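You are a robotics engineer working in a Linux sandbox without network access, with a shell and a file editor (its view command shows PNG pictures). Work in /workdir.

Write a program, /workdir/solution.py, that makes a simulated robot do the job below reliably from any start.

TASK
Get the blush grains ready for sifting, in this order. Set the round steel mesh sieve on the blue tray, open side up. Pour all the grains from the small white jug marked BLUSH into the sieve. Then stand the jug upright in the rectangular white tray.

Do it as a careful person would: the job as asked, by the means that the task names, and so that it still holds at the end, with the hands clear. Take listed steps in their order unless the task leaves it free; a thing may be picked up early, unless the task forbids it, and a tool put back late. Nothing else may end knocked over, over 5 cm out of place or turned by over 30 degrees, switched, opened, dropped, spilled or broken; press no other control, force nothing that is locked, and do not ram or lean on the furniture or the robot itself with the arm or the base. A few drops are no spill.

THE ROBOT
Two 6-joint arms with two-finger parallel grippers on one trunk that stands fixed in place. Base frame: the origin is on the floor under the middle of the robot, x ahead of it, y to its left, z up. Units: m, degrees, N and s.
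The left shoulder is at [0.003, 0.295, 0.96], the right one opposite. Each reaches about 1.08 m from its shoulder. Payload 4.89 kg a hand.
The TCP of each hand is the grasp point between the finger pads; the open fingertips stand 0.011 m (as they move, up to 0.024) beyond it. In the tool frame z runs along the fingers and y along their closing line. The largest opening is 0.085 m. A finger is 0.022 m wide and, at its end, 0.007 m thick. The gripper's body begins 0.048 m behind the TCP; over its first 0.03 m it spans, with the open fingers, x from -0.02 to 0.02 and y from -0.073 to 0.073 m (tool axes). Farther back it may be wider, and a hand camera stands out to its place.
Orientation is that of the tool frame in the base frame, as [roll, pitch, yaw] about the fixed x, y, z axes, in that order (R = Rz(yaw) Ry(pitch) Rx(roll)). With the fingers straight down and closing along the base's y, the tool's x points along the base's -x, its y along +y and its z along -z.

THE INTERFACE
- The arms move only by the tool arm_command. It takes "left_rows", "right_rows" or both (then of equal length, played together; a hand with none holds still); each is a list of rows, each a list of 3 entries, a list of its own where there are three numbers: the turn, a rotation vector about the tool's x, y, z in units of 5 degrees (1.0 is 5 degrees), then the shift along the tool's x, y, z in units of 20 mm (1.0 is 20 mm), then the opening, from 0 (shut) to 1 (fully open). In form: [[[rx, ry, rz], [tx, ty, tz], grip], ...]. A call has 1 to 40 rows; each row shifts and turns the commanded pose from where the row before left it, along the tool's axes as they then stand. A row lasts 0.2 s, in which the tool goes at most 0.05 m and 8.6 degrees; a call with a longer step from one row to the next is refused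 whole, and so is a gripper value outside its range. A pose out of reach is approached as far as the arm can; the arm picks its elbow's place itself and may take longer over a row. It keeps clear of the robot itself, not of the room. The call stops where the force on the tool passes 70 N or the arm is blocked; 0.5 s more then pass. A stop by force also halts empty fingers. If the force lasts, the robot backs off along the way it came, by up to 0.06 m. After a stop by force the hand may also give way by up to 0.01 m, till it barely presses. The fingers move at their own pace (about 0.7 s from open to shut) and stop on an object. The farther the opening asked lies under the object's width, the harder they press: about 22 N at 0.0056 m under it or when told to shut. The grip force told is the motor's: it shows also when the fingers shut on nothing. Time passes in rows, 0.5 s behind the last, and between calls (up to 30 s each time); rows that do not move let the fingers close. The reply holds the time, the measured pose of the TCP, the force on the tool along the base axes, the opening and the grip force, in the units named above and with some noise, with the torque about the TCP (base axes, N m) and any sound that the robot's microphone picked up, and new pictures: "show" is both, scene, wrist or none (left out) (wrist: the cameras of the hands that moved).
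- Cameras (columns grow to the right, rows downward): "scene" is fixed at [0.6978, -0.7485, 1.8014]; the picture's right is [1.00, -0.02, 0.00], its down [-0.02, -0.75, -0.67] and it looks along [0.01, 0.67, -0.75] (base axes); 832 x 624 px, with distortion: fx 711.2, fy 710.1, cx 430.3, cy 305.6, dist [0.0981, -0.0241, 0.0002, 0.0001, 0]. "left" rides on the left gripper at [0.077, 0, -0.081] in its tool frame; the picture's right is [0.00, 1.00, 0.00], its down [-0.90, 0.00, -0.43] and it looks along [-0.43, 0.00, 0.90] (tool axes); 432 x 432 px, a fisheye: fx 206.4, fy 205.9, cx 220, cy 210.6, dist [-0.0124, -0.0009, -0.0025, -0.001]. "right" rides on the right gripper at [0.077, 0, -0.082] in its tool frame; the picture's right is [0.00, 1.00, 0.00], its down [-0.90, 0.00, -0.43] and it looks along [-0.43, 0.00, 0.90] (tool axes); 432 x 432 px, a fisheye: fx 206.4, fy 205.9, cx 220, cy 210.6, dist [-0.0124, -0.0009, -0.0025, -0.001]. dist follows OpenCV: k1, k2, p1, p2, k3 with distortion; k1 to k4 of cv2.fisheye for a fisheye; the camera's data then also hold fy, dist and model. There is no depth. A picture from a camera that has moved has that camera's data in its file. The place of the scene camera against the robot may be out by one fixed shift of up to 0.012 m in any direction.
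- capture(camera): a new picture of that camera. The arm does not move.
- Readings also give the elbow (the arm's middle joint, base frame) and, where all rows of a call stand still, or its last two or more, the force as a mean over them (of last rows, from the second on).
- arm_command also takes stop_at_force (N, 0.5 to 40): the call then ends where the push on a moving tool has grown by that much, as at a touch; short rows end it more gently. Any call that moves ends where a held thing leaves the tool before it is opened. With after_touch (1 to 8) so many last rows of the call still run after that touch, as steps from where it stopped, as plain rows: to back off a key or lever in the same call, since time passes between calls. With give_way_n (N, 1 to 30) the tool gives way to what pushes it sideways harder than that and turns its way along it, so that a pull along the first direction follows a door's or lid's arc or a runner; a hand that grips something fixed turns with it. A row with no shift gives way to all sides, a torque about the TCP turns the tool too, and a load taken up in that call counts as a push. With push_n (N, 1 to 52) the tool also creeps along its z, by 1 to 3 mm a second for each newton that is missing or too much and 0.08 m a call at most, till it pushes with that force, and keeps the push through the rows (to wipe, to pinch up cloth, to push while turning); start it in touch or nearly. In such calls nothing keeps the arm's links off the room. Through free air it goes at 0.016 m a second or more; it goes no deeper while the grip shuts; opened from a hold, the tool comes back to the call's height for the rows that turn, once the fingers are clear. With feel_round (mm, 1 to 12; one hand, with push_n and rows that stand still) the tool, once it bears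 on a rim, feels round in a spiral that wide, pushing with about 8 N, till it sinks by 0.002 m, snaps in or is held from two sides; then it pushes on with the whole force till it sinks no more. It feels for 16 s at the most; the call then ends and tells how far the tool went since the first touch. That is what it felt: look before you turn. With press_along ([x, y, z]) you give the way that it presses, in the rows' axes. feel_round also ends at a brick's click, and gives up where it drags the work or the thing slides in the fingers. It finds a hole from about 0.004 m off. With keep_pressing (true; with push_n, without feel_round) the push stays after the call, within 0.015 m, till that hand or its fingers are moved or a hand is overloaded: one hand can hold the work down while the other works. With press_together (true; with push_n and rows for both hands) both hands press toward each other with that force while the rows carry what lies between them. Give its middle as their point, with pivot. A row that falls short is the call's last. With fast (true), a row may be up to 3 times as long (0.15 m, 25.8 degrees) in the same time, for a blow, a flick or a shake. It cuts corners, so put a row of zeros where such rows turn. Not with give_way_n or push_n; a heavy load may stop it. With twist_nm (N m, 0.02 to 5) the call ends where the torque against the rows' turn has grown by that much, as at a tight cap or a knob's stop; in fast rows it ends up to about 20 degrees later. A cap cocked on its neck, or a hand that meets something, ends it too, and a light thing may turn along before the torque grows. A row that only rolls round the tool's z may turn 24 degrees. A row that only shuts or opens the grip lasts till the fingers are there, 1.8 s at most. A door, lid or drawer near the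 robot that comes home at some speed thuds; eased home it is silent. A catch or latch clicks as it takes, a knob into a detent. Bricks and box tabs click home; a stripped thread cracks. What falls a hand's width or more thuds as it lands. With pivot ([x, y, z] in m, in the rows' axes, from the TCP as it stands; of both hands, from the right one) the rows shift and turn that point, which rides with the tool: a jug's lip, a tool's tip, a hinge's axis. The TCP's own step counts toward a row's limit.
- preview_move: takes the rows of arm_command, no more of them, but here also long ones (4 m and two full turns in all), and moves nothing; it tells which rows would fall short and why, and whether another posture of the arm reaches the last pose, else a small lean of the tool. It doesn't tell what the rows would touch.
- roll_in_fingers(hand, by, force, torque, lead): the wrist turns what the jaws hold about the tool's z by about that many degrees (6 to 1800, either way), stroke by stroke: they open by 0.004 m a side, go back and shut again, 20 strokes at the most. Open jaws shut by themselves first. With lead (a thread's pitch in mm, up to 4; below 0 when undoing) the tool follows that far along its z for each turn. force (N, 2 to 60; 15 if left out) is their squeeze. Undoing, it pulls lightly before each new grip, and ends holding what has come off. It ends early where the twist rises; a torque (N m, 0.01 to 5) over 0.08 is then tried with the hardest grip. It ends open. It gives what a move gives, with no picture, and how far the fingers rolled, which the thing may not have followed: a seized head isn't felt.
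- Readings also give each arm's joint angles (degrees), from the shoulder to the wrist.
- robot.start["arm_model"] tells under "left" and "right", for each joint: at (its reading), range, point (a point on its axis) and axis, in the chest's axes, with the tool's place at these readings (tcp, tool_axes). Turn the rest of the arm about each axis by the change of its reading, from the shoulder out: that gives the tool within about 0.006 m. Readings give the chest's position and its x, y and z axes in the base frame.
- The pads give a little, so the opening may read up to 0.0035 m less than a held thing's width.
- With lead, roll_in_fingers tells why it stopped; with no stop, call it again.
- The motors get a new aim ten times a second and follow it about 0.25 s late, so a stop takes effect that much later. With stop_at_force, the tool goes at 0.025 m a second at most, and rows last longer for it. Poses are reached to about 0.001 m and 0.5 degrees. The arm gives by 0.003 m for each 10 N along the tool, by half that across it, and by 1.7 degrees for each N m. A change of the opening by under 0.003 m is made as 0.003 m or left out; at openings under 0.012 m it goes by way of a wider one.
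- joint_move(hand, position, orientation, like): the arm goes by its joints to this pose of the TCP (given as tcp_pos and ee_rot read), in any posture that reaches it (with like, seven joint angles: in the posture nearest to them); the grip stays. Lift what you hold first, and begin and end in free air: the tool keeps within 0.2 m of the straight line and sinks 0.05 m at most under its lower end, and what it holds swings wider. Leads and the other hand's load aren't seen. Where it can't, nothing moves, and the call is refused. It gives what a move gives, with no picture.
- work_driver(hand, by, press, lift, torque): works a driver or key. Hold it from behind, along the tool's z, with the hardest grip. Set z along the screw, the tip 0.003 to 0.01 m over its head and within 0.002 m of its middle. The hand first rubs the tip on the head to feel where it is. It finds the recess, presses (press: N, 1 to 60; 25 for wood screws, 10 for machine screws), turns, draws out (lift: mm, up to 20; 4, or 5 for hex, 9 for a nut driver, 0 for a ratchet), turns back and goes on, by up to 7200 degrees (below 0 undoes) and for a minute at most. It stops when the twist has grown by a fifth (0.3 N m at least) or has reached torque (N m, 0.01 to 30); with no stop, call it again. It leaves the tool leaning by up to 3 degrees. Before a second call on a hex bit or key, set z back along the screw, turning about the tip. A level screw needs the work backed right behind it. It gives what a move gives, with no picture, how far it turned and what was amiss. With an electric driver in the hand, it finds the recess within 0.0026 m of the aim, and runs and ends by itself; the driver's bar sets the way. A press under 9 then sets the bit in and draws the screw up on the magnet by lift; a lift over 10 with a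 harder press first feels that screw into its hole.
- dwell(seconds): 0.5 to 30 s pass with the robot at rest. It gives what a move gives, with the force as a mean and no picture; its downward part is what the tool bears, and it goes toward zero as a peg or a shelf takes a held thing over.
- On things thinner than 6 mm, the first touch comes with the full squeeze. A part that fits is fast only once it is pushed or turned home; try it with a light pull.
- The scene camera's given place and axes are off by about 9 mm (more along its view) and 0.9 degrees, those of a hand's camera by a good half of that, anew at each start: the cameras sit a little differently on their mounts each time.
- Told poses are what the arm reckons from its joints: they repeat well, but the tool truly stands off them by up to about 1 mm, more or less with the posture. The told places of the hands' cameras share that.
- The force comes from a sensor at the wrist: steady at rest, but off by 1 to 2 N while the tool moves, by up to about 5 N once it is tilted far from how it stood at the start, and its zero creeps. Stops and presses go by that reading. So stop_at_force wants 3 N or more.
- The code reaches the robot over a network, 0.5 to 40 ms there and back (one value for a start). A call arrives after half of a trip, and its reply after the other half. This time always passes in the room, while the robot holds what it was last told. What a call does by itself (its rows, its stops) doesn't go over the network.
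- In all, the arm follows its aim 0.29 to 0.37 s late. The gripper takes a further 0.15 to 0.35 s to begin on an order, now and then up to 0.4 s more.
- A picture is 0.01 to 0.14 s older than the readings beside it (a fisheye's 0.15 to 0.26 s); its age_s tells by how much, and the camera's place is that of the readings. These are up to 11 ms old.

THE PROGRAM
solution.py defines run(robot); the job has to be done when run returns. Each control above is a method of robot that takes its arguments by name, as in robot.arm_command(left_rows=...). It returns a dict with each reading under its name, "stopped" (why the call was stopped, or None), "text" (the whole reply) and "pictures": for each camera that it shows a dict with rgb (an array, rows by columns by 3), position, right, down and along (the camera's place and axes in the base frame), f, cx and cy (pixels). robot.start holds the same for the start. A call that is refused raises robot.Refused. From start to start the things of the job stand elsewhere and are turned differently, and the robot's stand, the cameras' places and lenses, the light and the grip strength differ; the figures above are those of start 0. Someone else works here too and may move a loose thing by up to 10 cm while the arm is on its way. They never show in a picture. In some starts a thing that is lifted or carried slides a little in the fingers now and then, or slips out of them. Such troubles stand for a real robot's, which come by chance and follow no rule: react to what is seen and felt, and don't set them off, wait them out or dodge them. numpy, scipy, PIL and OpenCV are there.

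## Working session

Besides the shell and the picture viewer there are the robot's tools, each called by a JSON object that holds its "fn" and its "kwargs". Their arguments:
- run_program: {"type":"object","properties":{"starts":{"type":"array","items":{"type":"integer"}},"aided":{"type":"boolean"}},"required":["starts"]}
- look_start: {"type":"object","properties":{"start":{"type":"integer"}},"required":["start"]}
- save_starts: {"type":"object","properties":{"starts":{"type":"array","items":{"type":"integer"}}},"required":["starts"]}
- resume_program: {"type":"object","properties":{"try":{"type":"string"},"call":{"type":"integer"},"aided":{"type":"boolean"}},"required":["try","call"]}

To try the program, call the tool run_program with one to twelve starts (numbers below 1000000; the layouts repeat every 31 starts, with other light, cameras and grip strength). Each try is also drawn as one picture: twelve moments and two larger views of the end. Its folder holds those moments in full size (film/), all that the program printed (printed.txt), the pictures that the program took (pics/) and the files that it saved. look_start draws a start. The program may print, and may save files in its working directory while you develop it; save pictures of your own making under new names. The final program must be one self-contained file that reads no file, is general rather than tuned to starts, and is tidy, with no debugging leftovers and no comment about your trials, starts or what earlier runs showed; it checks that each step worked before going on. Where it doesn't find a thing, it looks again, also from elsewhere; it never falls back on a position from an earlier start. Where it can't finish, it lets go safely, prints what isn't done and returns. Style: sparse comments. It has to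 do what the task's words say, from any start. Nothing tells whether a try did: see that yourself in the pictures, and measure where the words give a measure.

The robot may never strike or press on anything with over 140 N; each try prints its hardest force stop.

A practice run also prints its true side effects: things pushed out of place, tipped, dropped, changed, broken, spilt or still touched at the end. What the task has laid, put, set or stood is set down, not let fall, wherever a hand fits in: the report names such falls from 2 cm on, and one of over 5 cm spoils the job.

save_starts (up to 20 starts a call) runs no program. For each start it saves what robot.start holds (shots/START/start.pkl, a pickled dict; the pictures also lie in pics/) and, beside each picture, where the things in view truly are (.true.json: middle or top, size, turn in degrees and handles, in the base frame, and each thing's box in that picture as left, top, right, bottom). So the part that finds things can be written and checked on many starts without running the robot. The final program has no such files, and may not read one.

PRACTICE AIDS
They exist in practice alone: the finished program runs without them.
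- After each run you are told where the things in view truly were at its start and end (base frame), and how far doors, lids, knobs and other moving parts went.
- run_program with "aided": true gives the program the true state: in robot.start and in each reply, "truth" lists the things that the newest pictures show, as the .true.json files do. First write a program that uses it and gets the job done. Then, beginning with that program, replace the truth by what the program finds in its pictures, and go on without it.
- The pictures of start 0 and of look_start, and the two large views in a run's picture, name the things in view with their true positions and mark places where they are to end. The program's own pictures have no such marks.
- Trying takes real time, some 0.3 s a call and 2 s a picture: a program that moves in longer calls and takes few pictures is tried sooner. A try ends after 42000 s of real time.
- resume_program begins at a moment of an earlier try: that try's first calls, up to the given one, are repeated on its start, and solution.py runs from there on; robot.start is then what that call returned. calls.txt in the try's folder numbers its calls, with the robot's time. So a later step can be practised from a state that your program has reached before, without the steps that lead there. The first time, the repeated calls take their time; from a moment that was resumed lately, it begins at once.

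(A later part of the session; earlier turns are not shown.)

```bash
cd /workdir && sed -n 480,940p solution.py
```

```text
    shifts = np.array(list(itertools.product(np.linspace(-0.018, 0.018, 19), repeat=3))) @ view.camera[:3, :3].T
    uv = view.project(points + shifts[:, None])
    rise = sum(read(cv2.GaussianBlur(g.mean(2) * view.lit, (0, 0), 1.5), uv) * n
               for g, n in zip((view.gx, view.gy), normal.T))
    best = np.argsort(-(rise / (np.abs(rise) + 0.02)).mean(1))[:3]
    pose, quality = max((fit([view], model, moved(view.camera, shift), [0.006] * 3 + [0.35] * 3, view.camera,
                             (4, 3, 2, 2)) for shift in shifts[best]), key=lambda found: found[1])
    return np.linalg.inv(pose) @ view.camera, quality


def hull(name, pose):
    """Points whose convex hull holds the thing."""
    if name == "sieve":
        top = circle(SIEVE_RADIUS, SIEVE_HEIGHT, 32)[0]
    elif name == "jug":
        top = np.vstack([jug_rim(JUG_RADIUS, 24)[0], [[-0.076, y, 0.072] for y in (-HANDLE_RADIUS, HANDLE_RADIUS)]])
    else:
        top = tray_rim(name, 0.0, 48)[0]
    return apply(pose, np.vstack([top, top * [1, 1, 0]]))


def opened(mask, radius):
    return cv2.morphologyEx(mask.astype(np.uint8), cv2.MORPH_OPEN, disc(radius)) > 0


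class BenchMap:
    """Where the bench has been seen to be bare: smooth, and joined to the bench round the things of the job."""
    CELL, CORNER, SIZE = 0.003, np.array([0.3, -0.75]), (320, 530)

    def __init__(self, views, things):
        xy = self.CORNER + self.CELL * np.moveaxis(np.indices(self.SIZE), 0, -1)
        points = np.dstack([xy, np.full(self.SIZE, BENCH_HEIGHT)])
        hulls = [hull(name, pose) for name, pose in things.items()]
        rough = np.full(self.SIZE, np.inf)
        for view in views:
            tone = np.log(view.rgb + 30).mean(2)
            detail = np.abs(cv2.GaussianBlur(tone, (0, 0), 1.0) - cv2.GaussianBlur(tone, (0, 0), 2.2))
            uv = view.project(points)
            seen = read(cv2.erode(view.behind(hulls).open, disc(2)), uv) > 0
            seen &= np.linalg.norm(points - view.eye, axis=-1) < 0.6
            detail = read(cv2.GaussianBlur(detail, (0, 0), 2.0), uv)
            if seen.any():
                usual = max(np.percentile(detail[seen], 30), 0.003)
                rough[seen] = np.minimum(rough, detail / usual)[seen]
        beside = np.min([gap_to(name, pose, points) for name, pose in things.items()], 0)
        smooth = (rough < 2.4) | (beside < 0.018) | (np.isinf(rough) & (beside < 0.06))
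        parts = ndimage.label(opened(smooth, 10))[0]
        bare = np.isin(parts, parts[(beside < 0.002) & (parts > 0)]) | (beside < 0.018)
        bare = ndimage.binary_dilation(bare, iterations=8, mask=opened(smooth, 3))
        first = int(np.median(bare.argmax(0)[bare.any(0)]))
        self.front = self.CORNER[0] + self.CELL * first
        bare[:first + 4] = True
        bare = ~opened(~bare, 4)
        bare[max(first - 7, 0):first + 8] &= bare[first + 8]  # things may reach up to the bench's front edge
        self.distance = (ndimage.distance_transform_edt(bare) - ndimage.distance_transform_edt(~bare)) * self.CELL

    def clutter(self, xy):
        """Distance from the nearest place where something unknown may stand."""
        cell = np.clip(np.round((xy - self.CORNER) / self.CELL).astype(int), 0, np.array(self.SIZE) - 1)
        return self.distance[cell[..., 0], cell[..., 1]] - 0.003


# ---------------------------------------------------------------- finding things

# how far a fit may shift and turn a thing (m, degrees)
FLAT = (0.02, 0.02, 1e-5, 1e-3, 1e-3, 15.0)
FREE = (0.02, 0.02, 0.01, 8.0, 8.0, 15.0)
IN_HAND = {"sieve": (0.002, 0.001, 0.004, 2.5, 7.0, 4.0), "jug": (0.004, 0.001, 0.004, 1.0, 9.0, 1.5)}
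FOUND = {"sieve": 0.36, "jug": 0.33, "blue": 0.36, "white": 0.4}
SURE, FEW_POINTS = 0.55, 22
RIM_HEIGHT = BENCH_HEIGHT + TRAYS["blue"][2]
LEVELS = {"sieve": [BENCH_HEIGHT, RIM_HEIGHT], "jug": [BENCH_HEIGHT, RIM_HEIGHT + 0.004],
          "blue": [BENCH_HEIGHT], "white": [BENCH_HEIGHT]}
WHOLE_BENCH = [np.array([x, y, 0]) for x in np.arange(0.5, 1.15, 0.1) for y in np.arange(-0.6, 0.65, 0.1)]


def best(fits):
    return max(fits, key=lambda found: found[1])


def standing(name, level, like=None):
    """Upright poses to try; a tray's are turned much `like` a given pose, for one corner looks like another."""
    yaws = {"sieve": [0], "jug": range(0, 360, 20)}.get(name, range(0, 180, 5))
    if name in TRAYS and like is not None:
        yaws = bearing(like[:3, 0]) + np.arange(-30, 31, 5)
    return [upright(0, 0, level, yaw) for yaw in yaws]


def fallen(name, level):
    if name == "sieve":
        return [frame(rot(heading(axis), tilt), (level + SIEVE_RADIUS * np.sin(np.radians(tilt))) * UP)
                for tilt in (8, 15, 22, 30) for axis in range(0, 360, 20)]
    heel = np.array([-JUG_FOOT_RADIUS, 0, 0])
    on_handle = frame(rot([0, 1, 0], -23), heel) @ frame(np.eye(3), -heel)
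    shapes = lying(1), lying(-1), on_handle
    return [upright(0, 0, level, yaw) @ shape for yaw in range(0, 360, 12) for shape in shapes]


def propped():
    """Poses of the jug fallen against a tray's rim."""
    ways = itertools.product(range(0, 360, 20), (45, 70, 95), (0, 120, 180, 240))
    turns = np.array([rot(UP, yaw) @ rot([0, 1, 0], tilt) @ rot(UP, roll) for yaw, tilt, roll in ways])
    return list(frame(turns, RIM_HEIGHT * UP - JUG_HEIGHT / 2 * turns[:, :, 2]))


def right_colour(name, pose, views):
    """The share of the thing's rim that has the thing's colour."""
    if name == "sieve":
        return 1.0
    rim = jug_rim(JUG_RADIUS - 0.001, 24)[0] if name == "jug" else tray_rim(name, TRAY_LIP / 2, 60)[0]
    rgb = np.vstack([view.colours(apply(pose, rim)) for view in views]) + 1
    right = rgb[:, 2] > 1.5 * rgb[:, 0] if name == "blue" else rgb.max(1) < 1.5 * rgb.min(1)
    return right.sum() / max(len(right), 1)


def shows_well(view, name, pose):
    """Near enough, and not edge-on to the sieve, whose rim would then fit any straight edge."""
    eye = apply(np.linalg.inv(pose), view.eye)[0]
    return np.linalg.norm(eye) < 0.55 and (name != "sieve" or eye[2] > SIEVE_HEIGHT + 0.05)


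def refine(name, pose, views, spread, least=50):
    views = [view for view in views if shows_well(view, name, pose)]
    if not views:
        return pose, 0.0
    pose, quality = fit(views, MODELS[name], pose, spread, least=least)
    return pose, quality * min(right_colour(name, pose, views) / 0.85, 1.0)


def polish(name, pose, views, spread, least=50):
    """Refines from several starts, since a jug fits nearly as well turned, and a tray shifted by its lip."""
    starts = [(0, 0, 0, 0)]
    if name == "jug":
        starts += [(0, 0, 0, turn) for turn in ((-10, 10) if lean(pose) < 45 else range(20, 360, 20))]
    elif name in TRAYS:
        starts += [(*(TRAY_LIP * heading(way)), 0) for way in range(0, 360, 45)]
    return best(refine(name, pose @ upright(*start), views, spread, least) for start in starts)


def fit_in_hand(name, view, pose):
    model, spread = MODELS[name], IN_HAND[name]
    scale = np.r_[spread[:3], np.radians(spread[3:])]
    slides = nudges(view.tool, np.random.default_rng(0).normal(size=(4000, 6)) * scale)
    points, _, normal, _ = (a[::2] for a in view.outline(model, pose))
    likely = slides[np.argsort(-view.rough_match(apply(slides, points), normal))[:6]]
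    return best(fit([view], model, start, spread, view.tool, (5, 3, 2, 2)) for start in [pose, *(likely @ pose)])


class Scene:
    """Where the things of the job are, as the hand cameras have shown them."""

    def __init__(self):
        self.things, self.map, self.front = {}, None, 0.0

    def room(self, *without):
        return Room({name: pose for name, pose in self.things.items() if name not in without}, self.map)

    def offset(self, name, base):
        return apply(np.linalg.inv(self.things[base]), self.things[name][:3, 3])[0]

    def settle(self, name, pose, views):
        """Lets a found thing lean as it likes, and stands it flat again if it hardly does."""
        pose, quality = refine(name, pose, views, FREE)
        level = min(LEVELS[name], key=lambda z: abs(z - pose[2, 3]))
        if name == "jug" and any(gap_to(tray, self.things[tray], np.append(pose[:2, 3], level + TRAY_FLOOR / 2)) < 0
                                 for tray in TRAYS if tray in self.things):
            level += TRAY_FLOOR
        if lean(pose) < (4 if name == "sieve" else 15) and abs(level - pose[2, 3]) < 0.01:
            flat, flat_quality = refine(name, upright(*pose[:2, 3], level, bearing(pose[:3, 0])), views, FLAT)
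            if flat_quality > 0.8 * quality:
                return flat, flat_quality
        return pose, quality

    def unhidden(self, name, views, held):
        hiders = [other for other in (("sieve", "jug") if name in TRAYS else held) if other in self.things]
        return [view.behind([hull(other, self.things[other]) for other in hiders]) for view in views]

    def supported(self, name, pose):
        """Whether the thing would be over the bench; a raised jug has to be in the sieve."""
        middle = apply(pose, 0.04 * UP)[0]
        if name == "jug" and middle[2] > RIM_HEIGHT + 0.02:
            return np.linalg.norm((middle - self.things["sieve"][:3, 3])[:2]) < SIEVE_RADIUS
        return middle[0] > self.front - 0.01

    def guesses(self, name, views, centres):
        """Yields sets of poses to try: (shapes, places, spread of the fit, the quality that makes them needless)."""
        last = self.things.get(name)
        for level in LEVELS[name]:
            yield standing(name, level, last if len(views) == 1 else None), centres, FLAT, SURE
        if last is None or name in TRAYS:
            return
        near = [centre for centre in centres if np.linalg.norm((centre - last[:3, 3])[:2]) < 0.27]
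        for level in LEVELS[name] if name == "jug" else [BENCH_HEIGHT]:
            yield fallen(name, level), near, FREE, SURE
        if name == "jug" and len(views) > 1:
            yield propped(), near, FREE, FOUND[name]

    def search(self, name, views, centres, tile, held):
        """The thing's likeliest pose and its quality. Only a thing that was seen before is sought lying or leaning."""
        masked, last, found = self.unhidden(name, views, held), self.things.get(name), (None, 0.0)
        if last is not None:
            found = polish(name, last, masked, FLAT if lean(last) < 1 else FREE, FEW_POINTS)
        for shapes, places, spread, enough in self.guesses(name, views, centres):
            if found[1] < enough:
                poses = (pose for pose in scan(views, MODELS[name], shapes, places, tile)
                         if self.supported(name, pose) and right_colour(name, pose, masked) > 0.5)
                fits = [refine(name, pose, masked, spread) for pose in itertools.islice(poses, 8 + len(shapes) // 2)]
                fits += [polish(name, best(fits)[0], masked, spread)] if fits else []
                bar = max(found[1], FOUND[name]) * (1.0 if spread is FLAT else 1.2)
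                found = best([found] + [new for new in fits if new[1] > bar])
        return self.settle(name, found[0], masked) if name not in TRAYS and found[1] > 0.2 else found

    def locate(self, name, views, centres=WHOLE_BENCH, tile=0.1, held=()):
        pose, quality = self.search(name, views, centres, tile, held)
        if quality < FOUND[name]:
            raise Trouble(f"the {NAMES[name]} isn't seen")
        self.things[name] = pose

    def track(self, name, view, held=()):
        """Looks for a thing in one near picture, round its last place, unless that place is hidden."""
        if len(self.unhidden(name, [view], held)[0].outline(MODELS[name], self.things[name])[0]) < FEW_POINTS:
            return
        x, y, z = self.things[name][:3, 3]
        tile = np.clip(0.3 * np.linalg.norm(view.eye - [x, y, z + 0.05]), 0.045, 0.1)
        steps = tile * np.arange(-round(0.12 / tile), round(0.12 / tile) + 1)
        self.locate(name, [view], [np.array([x + a, y + b, 0]) for a in steps for b in steps], tile, held)

    def seats(self):
        """Poses of the sieve on the blue tray's rim."""
        (x, y), yaw = self.things["blue"][:2, 3], bearing(self.things["sieve"][:3, 0])
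        return [upright(x, y, RIM_HEIGHT, yaw + turn) for turn in (0, 30, -30, 60, -60)]

    def sieve_rests(self):
        """Whether the sieve lies level at the height of the blue tray's rim."""
        return lean(self.things["sieve"]) < 6 and abs(self.things["sieve"][2, 3] - RIM_HEIGHT) < 0.012

    def sieve_seated(self):
        return self.sieve_rests() and (np.abs(self.offset("sieve", "blue")[:2]) < (0.025, 0.013)).all()

    def jug_stands_in_tray(self):
        floor = np.array(TRAYS["white"][:2]) / 2 - TRAY_LIP - JUG_FOOT_RADIUS
        return lean(self.things["jug"]) < 5 and (np.abs(self.offset("jug", "white")) < (*floor, 0.01)).all()

    def grains_in(self, name, view):
        radius, z = (JUG_RADIUS - 0.007, JUG_HEIGHT) if name == "jug" else (SIEVE_RADIUS - 0.015, 0.004)
        return view.grains(apply(self.things[name], circle(radius, z, 24)[0])) > 0.004


# ---------------------------------------------------------------- free space

def ring_of_balls(radius, z, count, size):
    return np.c_[radius * heading(np.arange(count) * 360.0 / count) + z * UP, np.full(count, size)]


BALLS = {"jug": np.vstack([ring_of_balls(0.024, z, 8, 0.007) for z in (0.007, 0.04, 0.073)]
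                          + [[[0.034, 0, 0.076, 0.005], [-0.069, 0, 0.021, 0.008], [-0.05, 0, 0.021, 0.008]]]),
         "sieve": np.vstack([ring_of_balls(0.092, 0.008, 24, 0.008), ring_of_balls(0.05, 0.008, 8, 0.008)])}


def hand_balls(opening):
    half = opening / 2
    finger = np.array([[0, half + 0.003, 0.019 - 0.3 * half, 0.011], [0, half + 0.005, -0.012, 0.013],
                       [0, 0.6 * half + 0.028, -0.035, 0.019], [0, 0.2 * half + 0.045, -0.062, 0.021]])
    body = [[0, 0, -0.07, 0.028], [0, 0, -0.11, 0.044], [0, 0, -0.15, 0.043], [0, 0, -0.195, 0.044],
            [0, 0, -0.24, 0.05], [0, 0, -0.265, 0.046], [-0.047, 0.008, -0.092, 0.021], [-0.047, -0.008, -0.092, 0.021],
            [-0.047, 0, -0.115, 0.024], [0.085, 0, -0.093, 0.024], [0.055, 0, -0.115, 0.015]]
    return np.vstack([finger, finger * [1, -1, 1, 1], body])


def carried(name, hold):
    """A held thing as balls in the tool frame."""
    return np.c_[apply(np.linalg.inv(hold), BALLS[name][:, :3]), BALLS[name][:, 3]]


def outline_distance(xy, half, corner):
    """Signed distance from a rounded rectangle; with half == corner it is a circle."""
    d = np.abs(xy) - (np.asarray(half) - corner)
    return np.linalg.norm(np.maximum(d, 0), axis=-1) + np.minimum(d.max(-1), 0) - corner


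def slab_distance(beside, z, height):
    above = np.maximum(z - height, -z)
    return np.hypot(np.maximum(beside, 0), np.maximum(above, 0)) + np.minimum(np.maximum(beside, above), 0)


def gap_to(name, pose, points):
    local = (points - pose[:3, 3]) @ pose[:3, :3]
    xy, z = local[..., :2], local[..., 2]
    if name == "jug":
        body = outline_distance(xy, JUG_RADIUS, JUG_RADIUS)
        spout_to_handle = outline_distance(xy - JUG_MIDDLE[:2], (0.0575, 0.007), 0.007)
        return slab_distance(np.minimum(body, spout_to_handle), z, JUG_HEIGHT)
    if name == "sieve":
        d = outline_distance(xy, SIEVE_RADIUS, SIEVE_RADIUS)
        return np.minimum(slab_distance(np.abs(d), z, SIEVE_HEIGHT), slab_distance(d, z, 0.005))
    d = outline_distance(xy, np.array(TRAYS[name][:2]) / 2, TRAY_CORNER)
    return np.minimum(slab_distance(np.abs(d + 0.009) - 0.009, z, TRAYS[name][2]), slab_distance(d, z, TRAY_FLOOR))


class Room:
    """The bench, the things of the job, and whatever part of the bench has not been seen to be bare."""

    def __init__(self, things, bench_map):
        self.things, self.map = things, bench_map

    def aside(self, points):
        """Distance from all that stands on the bench or behind it."""
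        x, y, z = np.moveaxis(points, -1, 0)
        clutter = self.map.clutter(points[..., :2]) if self.map else np.full(z.shape, -1.0)
        gaps = [gap_to(name, pose, points) for name, pose in self.things.items()]
        gaps.append(slab_distance(clutter, z - BENCH_HEIGHT, CLUTTER_HEIGHT))
        # a wall, a shelf overhead, and tall apparatus at both ends
        gaps += [1.19 - x, np.maximum(0.9 - x, BENCH_HEIGHT + 0.5 - z), np.maximum(0.8 - x, 0.58 - np.abs(y))]
        return np.min(gaps, 0)

    def gap(self, points):
        return np.minimum(points[..., 2] - BENCH_HEIGHT, self.aside(points))

    def spots(self, near, radius):
        """Bare places on the bench: near and roomy ones first."""
        steps = np.arange(-15, 16) * 0.025
        grid = np.array([[near[0] + a, near[1] + b, BENCH_HEIGHT] for a in steps for b in steps])
        spare = np.minimum(self.aside(grid + 0.03 * UP), grid[:, 0] - self.map.front) - radius
        cost = np.linalg.norm(grid - near, axis=1) - 3 * np.minimum(spare, 0.04)
        return grid[spare > 0][np.argsort(cost[spare > 0])]


# ---------------------------------------------------------------- planning

def retreat(grasp):
    return line(grasp, backed(grasp, APPROACH), n=4)


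def handle_hold(tilt, skew=0.0):
    """The pinch on the jug's handle that puts the camera over the mouth."""
    return frame(tool_axes(skew, tilt, True), HANDLE_GRIP)


def body_holds(jug):
    """Holds across the jug: from above if it stands, leaning over the mouth if it lies; the centred ones first."""
    if lean(jug) < 45:
        ways = itertools.product((0, 15), (0, 180, 25, -25, 155, -155), (True, False))
    else:
        ways = itertools.product((50, 60, 40, 70, 90, 105, 125), [bearing(-jug[2, :3])], (True, False))
    holds = [frame(tool_axes(azimuth, tilt, ahead), 0.048 * UP - 0.007 * np.sin(np.radians(tilt)) * heading(azimuth))
             for tilt, azimuth, ahead in ways]
    return [moved(hold, aside * hold[:3, 1]) for aside in (0.0, 0.008, -0.008) for hold in holds]


def shut_hold(grasp, hold):
    """The hold after the pads have shut, which turns the handle flat between them, or centres the jug."""
    if grasp is HANDLE:
        return frame(rot(UP, -90 - bearing(hold[:3, 1])) @ hold[:3, :3], hold[:3, 3])
    return moved(hold, -(hold[:3, 3] @ hold[:3, 1]) * hold[:3, 1]) if grasp is BODY else hold


class Planner:
    """Finds grasps and free paths for one arm. A hold is the tool's pose in the held thing's frame."""

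    def __init__(self, kinematics):
        self.kin = kinematics

    def inward(self, point):
        return heading(bearing((self.kin.shoulder - point).T))

    def gaps(self, path, room, opening, load=None, slack=0.0):
        """At each pose, the gap between the room and the arm with its load; -1 if the path is out of reach.
        The first pose may lie beyond the limits by `slack` (degrees, mm), as a measured one can."""
        q, spare, points = self.kin.solve(path)
        excess = np.c_[self.kin.limits[:, 0] - q, q - self.kin.limits[:, 1], 3 - 1000 * spare].max(1)
        if excess.max() > np.clip(excess[0] + 0.01, 0, slack) or np.abs(np.diff(q, axis=0)).max(initial=0) > 40:
            return np.full(len(path), -1.0)
        elbow, end, w1, w2 = np.moveaxis(points, 1, 0)
        links = [elbow + (end - elbow) * s for s in (0.2, 0.4, 0.55, 0.7, 0.85, 1.0)]
        links += [end + (w1 - end) * s for s in (-0.15, 0.35, 0.7, 1.0)] + [w1 + (w2 - w1) * s for s in (-0.2, 0.5)]
        balls = hand_balls(opening) if load is None else np.vstack([hand_balls(opening), load])
        gaps = [room.gap(np.stack(links, 1)) - 0.05, room.gap(apply(path, balls[:, :3])) - balls[:, 3]]
        if load is not None:
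            gaps.append(apply(path, load[:, :3].mean(0))[..., 0] - room.map.front + 0.02)  # keep it over the bench
        return np.hstack(gaps).min(1)

    def roomy(self, path, room, opening, load=None):
        """Whether a path keeps the margin from the room or, near its ends, as much as these do."""
        gaps = self.gaps(path, room, opening, load, slack=2.5)
        run = np.append(0, np.cumsum(np.linalg.norm(np.diff(path[:, :3, 3], axis=0), axis=1)))
        wanted = np.minimum(gaps[0] + run / 10, gaps[-1] + (run[-1] - run) / 10) - 0.005
        return gaps.min() > (-0.03 if load is None else 0.002) and (gaps > np.minimum(wanted, MARGIN)).all()

    def can_take(self, grasp, tool, room):
        return self.gaps(retreat(tool), room, grasp.opening).min() > grasp.margin

    def can_lift(self, grasp, tool, room):
        path = line(tool, moved(tool, grasp.lift * UP))
        return self.can_take(grasp, tool, room) and self.gaps(path, room, grasp.widest).min() > 0

    def travel(self, A, B, room, opening):
        """A free path for the empty hand, by as few stops as will do."""
        def ways_out(T):
            raised = moved(T, max(BENCH_HEIGHT + 0.2 - T[2, 3], 0.03) * UP)
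            return [[], [raised], [backed(T, 0.08)], [moved(raised, [-0.1, -0.3 * T[1, 3], 0])]]

        middles = [[]] + [[frame(tool_axes(0), self.kin.shoulder * [1, y, 1] + [0.45, 0, 0.22])] for y in (1.0, 0.3)]
        for stops in sorted((sum(way, []) for way in itertools.product(ways_out(A), middles, ways_out(B))), key=len):
            q, spare, _ = self.kin.solve(np.array([A, *stops, B]))
            if spare.min() > 0:
                path = self.kin.poses(np.vstack([q[:1]] + [np.linspace(a, b, 25)[1:] for a, b in zip(q, q[1:])]))
                if self.roomy(path, room, opening):
                    return path
        return None

    def viewpoint(self, start, point, room):
        """A tool pose from which the camera sees a place on the bench from near by."""
        for distance, tilt, turn, ahead in itertools.product((0.26, 0.34), (0, 20, 40), (0, -30, 30), (False, True)):
            R = tool_axes(bearing(-self.inward(point)) + turn, tilt, ahead)
            goal = frame(R, point - R @ (CAMERA_PLACE + [0, 0, distance]))
            free = self.gaps(goal[None], room, FULL_OPENING)[0] > MARGIN
            if free and self.travel(start, goal, room, FULL_OPENING) is not None:
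                return goal
        return None

    def swing(self, A, B, room, opening, load, pivot, window):
        """A free path between tool poses that turns the load about the vertical, and tilts it within the window."""
        s = np.linspace(0, 1, 41)
        w = np.interp(s, window, (0, 1))
        short = wrap(bearing(B[:3, 1]) - bearing(A[:3, 1]))
        rest = Rotation.from_matrix(A[:3, :3].T @ rot(UP, -short) @ B[:3, :3]).as_rotvec()
        a, b = apply(A, pivot)[0], apply(B, pivot)[0]
        straight = a + np.c_[s, s, w] * (b - a)
        bulge = self.inward(straight) * np.sin(np.pi * s)[:, None]
        for turn in (short, short - np.copysign(360, short)):
            R = rot(UP, s * turn) @ A[:3, :3] @ Rotation.from_rotvec(w[:, None] * rest).as_matrix()
            for bow in (0.0, 0.05, 0.1, 0.17, 0.25):
                path = frame(R, straight + bow * bulge - R @ pivot)
                if self.roomy(path, room, opening, load):
                    return path
        return None

    def route(self, grasp, start, hold, room, stands):
        """A path that brings a lifted thing to where it can be lowered onto one of the stands, and that stand."""
        load = carried(grasp.thing, hold)

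        def raised(tool, height):
            lowest = (apply(tool, load[:, :3])[:, 2] - load[:, 3]).min()
            return moved(tool, max(BENCH_HEIGHT + height - lowest, 0) * UP)

        lifts = {height: line(start, raised(start, height)) for height in (0.04, 0.08, 0.125, 0.145)}
        lifts = {height: up for height, up in lifts.items() if self.gaps(up, room, grasp.widest, slack=2.5).min() > 0}
        for stand in (stand for stand in stands if self.can_take(grasp, stand @ hold, room)):
            over = moved(stand @ hold, HOVER * UP)
            for (height, up), short in itertools.product(lifts.items(), (0.0, 0.03, 0.06)):
                down = line(moved(raised(over, height), short * self.inward(over[:3, 3])), over)
                if self.gaps(down, room, grasp.widest, load).min() < 0.004:
                    continue
                for window in ((0.0, 0.5), (0.3, 1.0)):
                    path = self.swing(up[-1], down[0], room, grasp.widest, load, load[:, :3].mean(0), window)
                    if path is not None:
                        return np.vstack([up, path]), stand
        return None

    def first_hold(self, grasp, pose, holds, room, stands):
        """The first of the holds with which a thing can be taken and brought to one of the stands."""
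```

```bash
cd /workdir && sed -n 940,1412p solution.py
```

```text
        """The first of the holds with which a thing can be taken and brought to one of the stands."""
        for hold in holds:
            lifted, shut = moved(pose @ hold, grasp.lift * UP), shut_hold(grasp, hold)
            if self.can_lift(grasp, pose @ hold, room) and self.route(grasp, lifted, shut, room, stands):
                return hold
        return None

    def wall_holds(self, sieve, goal):
        """Pinches of the sieve's wall, the easiest first."""
        toward, found = bearing(self.inward(sieve[:3, 3]) @ sieve[:3, :3]), []
        for around, tilt, ahead in itertools.product(range(-180, 180, 15), (0, 15, -15), (False, True)):
            spot = (SIEVE_RADIUS - SIEVE_WALL / 2) * heading(toward + around) + (SIEVE_HEIGHT - 0.011) * UP
            hold = frame(tool_axes(toward + around + 90, tilt, ahead), spot)
            q, spare, _ = self.kin.solve(np.array([sieve, goal]) @ hold)
            effort = abs(around) / 90 + abs(tilt) / 10 + np.abs(q[:, 5]).max() / 200 + max(0.06 - spare.min(), 0) * 30
            found.append((effort, hold))
        return by_cost(found)

    def tips(self, hold, room, facing, firsts, last):
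        """Yields (angles, tool path) for tipping the jug with its lip low over the sieve, the gentlest first."""
        sieve, load = room.things["sieve"][:3, 3], carried("jug", hold)
        ways = itertools.product(range(-180, 180, 10), firsts, (0.0, 0.02, 0.04), (0.015, 0.03))
        for turn, first, short, rise in sorted(ways, key=lambda way: (np.abs(way) / [60, 30, 0.016, 0.008]).sum()):
            azimuth, angles = facing + turn, np.append(np.arange(first, last, 5.0), last)
            R = rot(UP, azimuth) @ rot([0, 1, 0], angles)
            spot = sieve + short * self.inward(sieve) - 0.012 * heading(azimuth) + (SIEVE_HEIGHT + rise) * UP
            sag = (JUG_HEIGHT + 0.008) * np.maximum(np.cos(np.radians(angles)), 0.0)
            path = frame(R, spot + sag[:, None] * UP - R @ LIP) @ hold
            if self.gaps(path, room, HANDLE.widest, load).min() > 0.009:
                yield angles, path

    def pour(self, start, hold, room, firsts=FIRST_TIPS, last=POUR_ANGLES[0]):
        """(path to the sieve, tipping angles, tipping path), or None."""
        unhold, load = np.linalg.inv(hold), carried("jug", hold)
        facing = bearing((start @ unhold)[:3, 1]) - 90
        for angles, tip in itertools.islice(self.tips(hold, room, facing, firsts, last), 60):
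            path = self.swing(start, tip[0], room, HANDLE.widest, load, apply(unhold, LIP)[0], (0.5, 1.0))
            if path is not None:
                return path, angles, tip
        return None

    def tray_stands(self, hold, room):
        """Poses of the jug in the white tray that the arm can reach, the roomiest first."""
        tray, load, found = room.things["white"][:3, 3], carried("jug", hold), []
        inward = self.inward(tray)
        for turn, short in itertools.product(range(-60, 61, 5), (0.0, 0.01, 0.02, 0.03, 0.04)):
            middle = upright(*(tray + TRAY_FLOOR * UP + short * inward), bearing(-inward) + turn)
            jug = middle @ frame(np.eye(3), -JUG_MIDDLE)
            down = line(moved(jug, 0.05 * UP), moved(jug, 0.016 * UP), n=2) @ hold
            gap = min(self.gaps(down, room, HANDLE.widest, load).min(),
                      self.gaps(retreat(jug @ hold), room, HANDLE.opening).min())
            if gap > HANDLE.margin:
                spare = self.kin.solve(down)[1].min()
                found.append((short / 8 + abs(turn) * 1e-5 - min(gap, 0.015) - min(spare, 0.02) / 2, jug))
        return by_cost(found)[:12]

    def handle_tilts(self, room, full):
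        """Tilts of the hand on the handle with which the job can go on; first those with which it can be ended."""
        ending = [tilt for tilt in HANDLE_TILTS if self.tray_stands(handle_hold(tilt), room)]
        if not full:
            return ending
        return [tilt for tilt in ending + [tilt for tilt in HANDLE_TILTS if tilt not in ending]
                if any(self.tips(handle_hold(tilt), room, 0, FIRST_TIPS[-1:], POUR_ANGLES[0]))]

    def handle_grip(self, jug, room, tilts=HANDLE_TILTS):
        """A hold on the jug's handle; None if the jug lies or the handle is turned away."""
        holds = [handle_hold(tilt, skew) for tilt in tilts for skew in (0, 8, -8, 14, -14) if lean(jug) < 30]
        return next((hold for hold in holds if self.can_lift(HANDLE, jug @ hold, room)), None)

    def bench_stands(self, name, pose, room):
        """Upright poses on the bare bench near a thing's present one, the least turned first."""
        spots = room.spots(pose[:3, 3], SIEVE_RADIUS + 0.015 if name == "sieve" else 0.06)[:120:3]
        turns = sorted(range(-180, 180, 30), key=abs)
        return [upright(*spot, bearing(pose[:3, 1]) - 90 + turn) for spot in spots for turn in turns]

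    def handy_stands(self, pose, room, still_lying=False):
        """Poses of the jug on the bare bench in which this arm gets at its handle or, still lying, can right it."""
        grasp, shape, hold = HANDLE, np.eye(4), handle_hold(HANDLE_TILTS[0])
        if still_lying:
            R = rot(UP, 180 - bearing(pose[:3, 2])) @ pose[:3, :3]
            shape = frame(R, [JUG_HEIGHT / 2, 0, (BALLS["jug"][:, 3] - BALLS["jug"][:, :3] @ R[2]).max()])
            grasp, hold = BODY, body_holds(shape)[0]
        poses = (upright(*spot, bearing(-self.inward(spot)) + turn) @ shape
                 for spot in room.spots(pose[:3, 3], 0.06)[:120:2] for turn in (0, 25, -25, 50, -50))
        return list(itertools.islice((jug for jug in poses if self.can_lift(grasp, jug @ hold, room)), 20))


# ---------------------------------------------------------------- motion

class Arm:
    """Moves one arm along paths of tool poses, and takes its camera's pictures."""

    def __init__(self, robot, side):
        self.robot, self.side, self.state = robot, side, robot.start
        self.kin = Kinematics(robot.start, side)
        self.aim = FULL_OPENING
        self.mount = (np.eye(4), 0.0)

    @property
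    def pose(self):
        R = Rotation.from_euler("xyz", self.state[self.side + "_ee_rot"], degrees=True).as_matrix()
        return frame(R, self.state[self.side + "_tcp_pos"])

    @property
    def opening(self):
        return self.state[self.side + "_opening"]

    def command(self, steps, **options):
        """Plays steps, each a motion of the tool in its own frame. Gives the reason for a stop, or None."""
        turns = Rotation.from_matrix(steps[:, :3, :3]).as_rotvec(degrees=True) / 5
        grip = float(np.clip(self.aim / FULL_OPENING, 0, 1))
        rows = [[turn.tolist(), (shift / 0.02).tolist(), grip] for turn, shift in zip(turns, steps[:, :3, 3])]
        self.state = self.robot.arm_command(**{self.side + "_rows": rows}, **options)
        return self.state["stopped"]

    def set_opening(self, opening):
        self.aim = opening
        self.command(np.array([np.eye(4)] * 2))

    def wait(self, seconds):
        self.state = self.robot.dwell(seconds=seconds)

    def follow(self, path, step=0.035, turn=6.0, touch=None):
        """Plays a path with gentle starts and stops. With `touch` (N), tells whether a touch ended it."""
        path = np.vstack([self.pose[None], path])
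        legs = np.linalg.inv(path[:-1]) @ path[1:]
        cost = np.max([np.linalg.norm(legs[:, :3, 3], axis=1) / step,
                       np.degrees(Rotation.from_matrix(legs[:, :3, :3]).magnitude()) / turn,
                       np.abs(np.diff(self.kin.solve(path)[0], axis=0)).max(1) / 9.0], 0)
        clock = np.append(0, np.cumsum(cost + 1e-6))
        calls = int(np.ceil(clock[-1] / 36))
        share = clock[-1] / calls
        count = int(np.ceil(share)) + 2
        speed = np.minimum(np.minimum(np.arange(count) + 1, count - np.arange(count)), 3.0)
        while speed.max() * share / speed.sum() > 1.2:
            speed = np.insert(speed, len(speed) // 2, speed.max())
        for k in range(calls):
            marks = sample(path, np.interp(share * (k + np.cumsum(speed) / speed.sum()), clock, np.arange(len(path))))
            steps = np.linalg.inv(np.vstack([self.pose[None], marks[:-1]])) @ marks
            stopped = self.command(steps, **({"stop_at_force": touch} if touch else {}))
            if stopped and touch:
                return True
            if stopped:
                raise Trouble(f"the {self.side} arm {stopped}")
            distance, angle = apart(self.pose, marks[-1])
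            if distance > 0.01 or angle > 4:
                raise Trouble(f"the {self.side} arm fell short by {distance:.3f} m and {angle:.0f} degrees")
        return False

    def go(self, pose, **options):
        return self.follow(line(self.pose, pose), **options)

    def look(self):
        picture = self.robot.capture(camera=self.side)["pictures"][self.side]
        if self.mount[1] < 0.85 and self.opening > FULL_OPENING - 0.001:
            self.mount = best([self.mount, find_mount(View(picture, self.pose, self.opening))])
        return View(picture, self.pose, self.opening, self.mount[0])


def need(plan, trouble):
    if plan is None:
        raise Trouble(trouble)
    return plan


class Hand(Arm):
    """An arm that takes things, pours and sets things down, looking before each step."""

    def __init__(self, robot, side, scene):
        super().__init__(robot, side)
        self.scene, self.plan = scene, Planner(self.kin)
        self.grasp = self.hold = None

    @property
    def holding(self):
        return self.grasp is not None and self.opening > self.grasp.narrowest

    def room(self):
        return self.scene.room(self.grasp.thing)

    def travel(self, goal, opening=FULL_OPENING):
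        distance, angle = apart(self.pose, goal)
        if distance > 0.002 or angle > 1 or opening != self.aim:
            path = self.plan.travel(self.pose, goal, self.scene.room(), max(opening, self.opening))
            self.aim = opening
            self.follow(need(path, f"the {self.side} arm finds no free way"))

    def park(self):
        self.travel(frame(tool_axes(0), self.kin.shoulder + self.kin.mirror * [0.33, -0.1, 0.25]))

    def withdraw(self):
        """Backs the hand away from what is between its fingers."""
        for goal in (backed(self.pose, APPROACH), moved(self.pose, APPROACH * UP)):
            gaps = self.plan.gaps(line(self.pose, goal), self.scene.room(), self.opening, slack=2.5)
            if goal[2, 3] > self.pose[2, 3] + 0.005 and gaps.min() > -0.03:
                self.go(goal, step=0.02)
                return

    def survey(self, shift):
        """Pictures from three places over this arm's side of the bench."""
        views, outward = [], -self.kin.mirror[1]
        for x, y, tilt in LOOKOUTS:
            R = tool_axes(-1.5 * outward * tilt, tilt, tilt > 0)
            self.travel(frame(R, np.array([x, outward * y, BENCH_HEIGHT + 0.34]) + shift - R @ CAMERA_PLACE))
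            views.append(self.look())
        return views

    def look_at(self, name):
        """Finds a thing anew from near its last place, and gives the picture."""
        goal = self.plan.viewpoint(self.pose, self.scene.things[name][:3, 3] + 0.04 * UP, self.scene.room())
        self.travel(need(goal, f"the {NAMES[name]} is out of sight"))
        view = self.look()
        self.scene.track(name, view)
        return view

    def refit(self, view):
        """Measures how the held thing sits in the fingers. Tells whether it was seen about as it was taken."""
        name = self.grasp.thing
        pose, quality = fit_in_hand(name, view, self.pose @ np.linalg.inv(self.hold))
        if quality > FOUND[name]:
            self.hold = np.linalg.inv(pose) @ self.pose
        self.scene.things[name] = self.pose @ np.linalg.inv(self.hold)
        return quality > FOUND[name]

    def measure(self, *others):
        """Checks that the thing is still well held, and looks where the others are."""
        name, view = self.grasp.thing, self.look()
        if not self.holding:
            raise Trouble(f"the {NAMES[name]} has slipped out")
        if not self.refit(view) and self.grasp is not BODY:  # held across, the jug is mostly hidden
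            raise Trouble(f"the {NAMES[name]} has slid far in the fingers")
        for other in others:
            self.scene.track(other, view, held=[name])
        return view

    def grip(self, grasp, choose):
        """Grips a thing; `choose` gives a hold for the place where it is now."""
        name, things = grasp.thing, self.scene.things
        for _ in range(5):
            hold, expected = need(choose(), f"the {NAMES[name]} can't be taken as it is"), things[name]
            self.travel(backed(expected @ hold, APPROACH), grasp.opening)
            self.scene.track(name, self.look())
            distance, angle = apart(expected, things[name])
            if distance < 0.008 and angle < 7:
                break
        else:
            raise Trouble(f"the {NAMES[name]} isn't where it was")
        self.go(backed(things[name] @ hold, APPROACH - 0.01))
        if self.go(things[name] @ hold, touch=6):
            raise Trouble(f"the fingers met something on their way to the {NAMES[name]}")
        self.set_opening(0.0)
        if not grasp.narrowest < self.opening < grasp.widest:
            self.set_opening(grasp.opening)
            raise Trouble(f"the fingers missed the {NAMES[name]}")
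        self.grasp, self.hold = grasp, shut_hold(grasp, hold)
        self.refit(self.look())

    def lift(self):
        self.go(moved(self.pose, self.grasp.lift * UP), step=0.015)
        self.measure()

    def set_down(self, stands, *base):
        """Carries the held thing to one of `stands()`, which go with the thing `base` if given, and lets it go."""
        name, things = self.grasp.thing, self.scene.things
        for _ in range(4):
            route = self.plan.route(self.grasp, self.pose, self.hold, self.room(), stands())
            path, stand = need(route, f"no way is free to set the {NAMES[name]} down")
            self.follow(path, 0.022, 4.5)
            expected = [things[other][:3, 3] for other in base]
            self.measure(*base)
            shift = sum((things[other][:3, 3] - was for other, was in zip(base, expected)), np.zeros(3))
            if np.linalg.norm(shift) < 0.01 and self.lower(moved(stand, shift) @ self.hold):
                self.release()
                return self.scene.track(name, self.look())
        raise Trouble(f"the {NAMES[name]} doesn't come to rest in its place")

    def lower(self, goal):
        """Lowers the held thing till it touches. Tells whether it rests at the goal; if not, it is lifted again."""
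        start, over, load = self.pose, moved(goal, HOVER * UP), carried(self.grasp.thing, self.hold)
        if self.plan.gaps(line(start, over), self.room(), self.grasp.widest, load, slack=2.5).min() < 0.002:
            return False
        touched = self.go(over, step=0.015, touch=8) or self.go(moved(goal, -0.012 * UP), step=0.004, touch=4)
        if not self.holding:
            raise Trouble(f"the {NAMES[self.grasp.thing]} has slipped out")
        if touched and self.pose[2, 3] < goal[2, 3] + 0.012:
            return True
        self.follow(line(self.pose, moved(self.pose, max(over[2, 3] - self.pose[2, 3], 0) * UP), start), 0.015)
        self.measure()
        return False

    def release(self):
        self.wait(0.5)
        self.scene.things[self.grasp.thing] = self.pose @ np.linalg.inv(self.hold)
        self.set_opening(self.grasp.opening)
        self.grasp = None
        self.withdraw()

    def pour(self):
        """Tips the held jug over the sieve, farther each time while grains are left. Tells whether it is empty."""
        path, angles, tip = need(self.plan.pour(self.pose, self.hold, self.room()), "the jug doesn't get to the sieve")
        ready = max(angles[0], 60)
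        self.follow(np.vstack([path, tip[angles <= ready]]), 0.02, 4)
        self.measure("sieve")
        for last in POUR_ANGLES:
            if not self.scene.sieve_rests():
                raise Trouble("the sieve no longer rests on the blue tray")
            plan = self.plan.pour(self.pose, self.hold, self.room(), (ready,), last)
            path, _, tip = need(plan, "the jug can't be tipped far enough")
            self.follow(path, 0.015, 3)
            self.follow(tip, 0.01, 2)
            self.wait(2.0)
            self.follow(tip[::-1], 0.02, 4)
            if not self.scene.grains_in("jug", self.measure()):
                return True
        return False

    def let_go(self):
        """Sets down on the bench what the hand still holds, and takes the hand clear."""
        if self.grasp:
            self.wait(1.5)  # empty fingers shut meanwhile
        if self.holding:
            name = self.grasp.thing
            try:
                self.measure()
                self.set_down(lambda: self.plan.bench_stands(name, self.scene.things[name], self.room()))
            except (Trouble, self.robot.Refused):
                if self.holding:
                    self.go(moved(self.pose, (BENCH_HEIGHT - self.pose[2, 3]) * UP), touch=12)
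                    self.release()
        if self.grasp:
            x, y = (self.pose @ np.linalg.inv(self.hold))[:2, 3]
            self.scene.things[self.grasp.thing], self.grasp = upright(x, y, BENCH_HEIGHT, 0), None
        for _ in range(3):
            if self.pose[2, 3] < BENCH_HEIGHT + 0.17:
                self.withdraw()


# ---------------------------------------------------------------- the job

class Job:
    """Does the first step that is still open; after any trouble it looks over the whole bench again."""

    def __init__(self, robot):
        self.scene = Scene()
        self.hands = [Hand(robot, side, self.scene) for side in SIDES]
        self.failures = (Trouble, robot.Refused, ValueError, cv2.error)
        self.surveys = self.pours = 0
        self.emptied = self.inspected = self.grains_seen = False

    def next_step(self):
        if self.scene.map is None:
            return self.survey if self.surveys < MOST_VAIN_SURVEYS else None
        if not self.scene.sieve_seated():
            return self.seat_sieve
        if self.must_pour() or not self.scene.jug_stands_in_tray():
            return self.serve_jug
        return None if self.inspected else self.inspect

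    def must_pour(self):
        return not self.emptied and self.pours < 2

    def nearest(self, name):
        return sorted(self.hands, key=lambda hand: np.linalg.norm(hand.kin.shoulder - self.scene.things[name][:3, 3]))

    def alone(self, hand):
        """Parks the other hand, so that this one has the bench to itself."""
        for other in self.hands:
            if other is not hand:
                other.park()
        self.inspected = False
        return hand

    def survey(self):
        """Finds all the things, from other places than before if the last survey led to nothing."""
        shift = 0.04 * (heading(180.0 + 100 * self.surveys) - UP) if self.surveys else np.zeros(3)
        self.surveys += 1
        views = [view for hand in self.hands for view in self.alone(hand).survey(shift)]
        for name in NAMES:
            try:
                self.scene.locate(name, views)
            except Trouble:
                if name not in self.scene.things:
                    raise
                self.alone(self.nearest(name)[0]).look_at(name)
        self.scene.map = BenchMap(views, self.scene.things)
        self.scene.front = self.scene.map.front

    def take(self, hand, grasp, choose):
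        self.alone(hand).grip(grasp, choose)
        self.surveys = 0
        hand.lift()

    def move(self, grasp, holds, choices, *base):
        """Takes a thing by one of `holds(hand)` to the first of the `choices` of stands that a hand gets it to."""
        name, scene = grasp.thing, self.scene

        def hold_for(hand, stands):
            return hand.plan.first_hold(grasp, scene.things[name], holds(hand), scene.room(name), stands())

        ways = ((hand, stands) for stands in choices for hand in self.nearest(name))
        able = (way for way in ways if hold_for(*way) is not None)
        hand, stands = need(next(able, None), f"neither hand can move the {NAMES[name]}")
        self.take(hand, grasp, lambda: hold_for(hand, stands))
        hand.set_down(stands, *base)

    def seat_sieve(self):
        things, seats = self.scene.things, self.scene.seats
        self.move(WALL, lambda hand: hand.plan.wall_holds(things["sieve"], seats()[0]), [seats], "blue")

    def turn_jug(self, taker):
        """Stands the jug on the bench so that the hand `taker` gets at its handle; a fallen one may take two moves."""
        things, room = self.scene.things, self.scene.room("jug")
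        choices = [lambda: taker.plan.handy_stands(things["jug"], room)]
        if lean(things["jug"]) > 45:
            choices += [lambda: taker.plan.bench_stands("jug", things["jug"], room),
                        lambda: taker.plan.handy_stands(things["jug"], room, still_lying=True)]
        self.move(BODY, lambda hand: body_holds(things["jug"]), choices)

    def serve_jug(self):
        scene = self.scene
        ways = ((hand, hand.plan.handle_tilts(scene.room("jug"), self.must_pour())) for hand in self.nearest("white"))
        hand, tilts = need(next((way for way in ways if way[1]), None), "neither hand reaches the jug's next place")

        def choose():
            return hand.plan.handle_grip(scene.things["jug"], scene.room("jug"), tilts)

        if choose() is None:
            return self.turn_jug(hand)
        self.take(hand, HANDLE, choose)
        if self.must_pour():
            self.emptied = hand.pour()
            self.pours += 1
        hand.set_down(lambda: hand.plan.tray_stands(hand.hold, hand.room()), "white")

    def inspect(self):
        hand = self.alone(self.nearest("jug")[0])
        view = hand.look_at("sieve")
        self.scene.track("blue", view)
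        self.grains_seen = self.scene.grains_in("sieve", view)
        self.inspected = True

    def work(self):
        for step in itertools.islice(iter(self.next_step, None), MOST_STEPS):
            try:
                step()
            except self.failures as trouble:
                print(f"Trouble: {trouble}")
                self.with_both_hands(Hand.let_go)
                self.scene.map = None
        self.with_both_hands(Hand.park)

    def with_both_hands(self, action):
        for hand in self.hands:
            try:
                action(hand)
            except self.failures as trouble:
                print(f"Trouble: {trouble}")

    def not_done(self):
        if len(self.scene.things) < len(NAMES):
            return [f"the {NAMES[name]} wasn't found" for name in NAMES if name not in self.scene.things]
        checks = {"the sieve isn't on the blue tray": self.scene.sieve_seated(),
                  "the jug isn't poured out": self.emptied,
                  "no grains were seen in the sieve": self.grains_seen,
                  "the jug doesn't stand in the white tray": self.scene.jug_stands_in_tray()}
        return [text for text, holds in checks.items() if not holds]


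def run(robot):
    job = Job(robot)
    job.work()
    open_points = job.not_done()
    print("Not done: " + "; ".join(open_points) if open_points else "Done.")
```

```bash
cd /workdir && ls runs/027_start1039 runs/027_start1039/pics | head -120; cut -c1-220 runs/027_start1039/calls.txt | sed -n 1,80p
```

```text
runs/027_start1039:
calls.txt
film
film.png
pics
printed.txt
solution.py

runs/027_start1039/pics:
000_left.json
000_left.png
000_right.json
000_right.png
000_scene.json
000_scene.png
004_left.json
004_left.png
006_left.json
006_left.png
009_left.json
009_left.png
013_right.json
013_right.png
016_right.json
016_right.png
019_right.json
019_right.png
022_right.json
022_right.png
027_right.json
027_right.png
035_left.json
035_left.png
038_left.json
038_left.png
041_left.json
041_left.png
045_right.json
045_right.png
048_right.json
048_right.png
051_right.json
051_right.png
055_right.json
055_right.png
060_right.json
060_right.png
062_right.json
062_right.png
065_right.json
065_right.png
072_right.json
072_right.png
076_left.json
076_left.png
080_left.json
080_left.png
086_left.json
086_left.png
088_left.json
088_left.png
090_left.json
090_left.png
094_right.json
094_right.png
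096_right.json
096_right.png
099_right.json
099_right.png
103_left.json
103_left.png
105_left.json
105_left.png
108_left.json
108_left.png
110_left.json
110_left.png
114_right.json
114_right.png
116_right.json
116_right.png
118_right.json
118_right.png
122_left.json
122_left.png
125_left.json
125_left.png
127_left.json
127_left.png
130_left.json
130_left.png
133_right.json
133_right.png
135_right.json
135_right.png
138_right.json
138_right.png
142_left.json
142_left.png
145_left.json
145_left.png
147_left.json
147_left.png
150_left.json
150_left.png
153_right.json
153_right.png
155_right.json
155_right.png
157_right.json
157_right.png
161_left.json
161_left.png
164_left.json
164_left.png
166_left.json
166_left.png
168_left.json
168_left.png
172_right.json
1 2.5 s arm_command
2 5.9 s arm_command
3 5.9 s capture
4 9.2 s arm_command
5 9.3 s capture
6 15.7 s arm_command
7 15.7 s capture
8 22.2 s arm_command
9 26.6 s arm_command
10 26.6 s capture
11 29.7 s arm_command
12 29.8 s capture
13 36.2 s arm_command
14 36.2 s capture
15 61.5 s arm_command
16 61.5 s capture
17 64.1 s arm_command
18 67.1 s arm_command
19 68.8 s arm_command
20 68.8 s capture
21 70.8 s arm_command
22 72.8 s dwell
23 74.6 s arm_command
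24 78.3 s arm_command
25 82.7 s arm_command
26 82.8 s capture
27 85.5 s arm_command
28 85.6 s capture
29 92.0 s arm_command
30 92.0 s capture
31 98.4 s arm_command
32 102.8 s arm_command
33 102.9 s capture
34 105.7 s arm_command
35 105.7 s capture
36 112.1 s arm_command
37 112.2 s capture
38 127.6 s arm_command
39 131.3 s arm_command
40 131.3 s capture
41 133.7 s arm_command
42 136.8 s arm_command
43 138.4 s arm_command
44 138.4 s capture
45 140.9 s arm_command
46 140.9 s capture
47 144.5 s arm_command
48 144.6 s capture
49 146.0 s arm_command
50 148.7 s arm_command
51 149.7 s dwell
52 151.3 s arm_command
53 153.2 s arm_command
54 153.2 s capture
55 158.6 s arm_command
56 165.8 s arm_command
57 165.9 s capture
58 167.3 s arm_command
59 170.3 s arm_command
60 171.9 s arm_command
61 172.0 s capture
62 175.1 s arm_command
63 177.1 s dwell
64 184.3 s arm_command
65 184.4 s capture
66 187.2 s arm_command
67 187.2 s capture
68 193.7 s arm_command
69 193.7 s capture
70 200.1 s arm_command
71 204.5 s arm_command
72 204.6 s capture
73 207.4 s arm_command
74 207.4 s capture
75 213.8 s arm_command
76 213.9 s capture
77 242.3 s arm_command
78 246.7 s arm_command
79 246.7 s capture
80 253.4 s arm_command
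```

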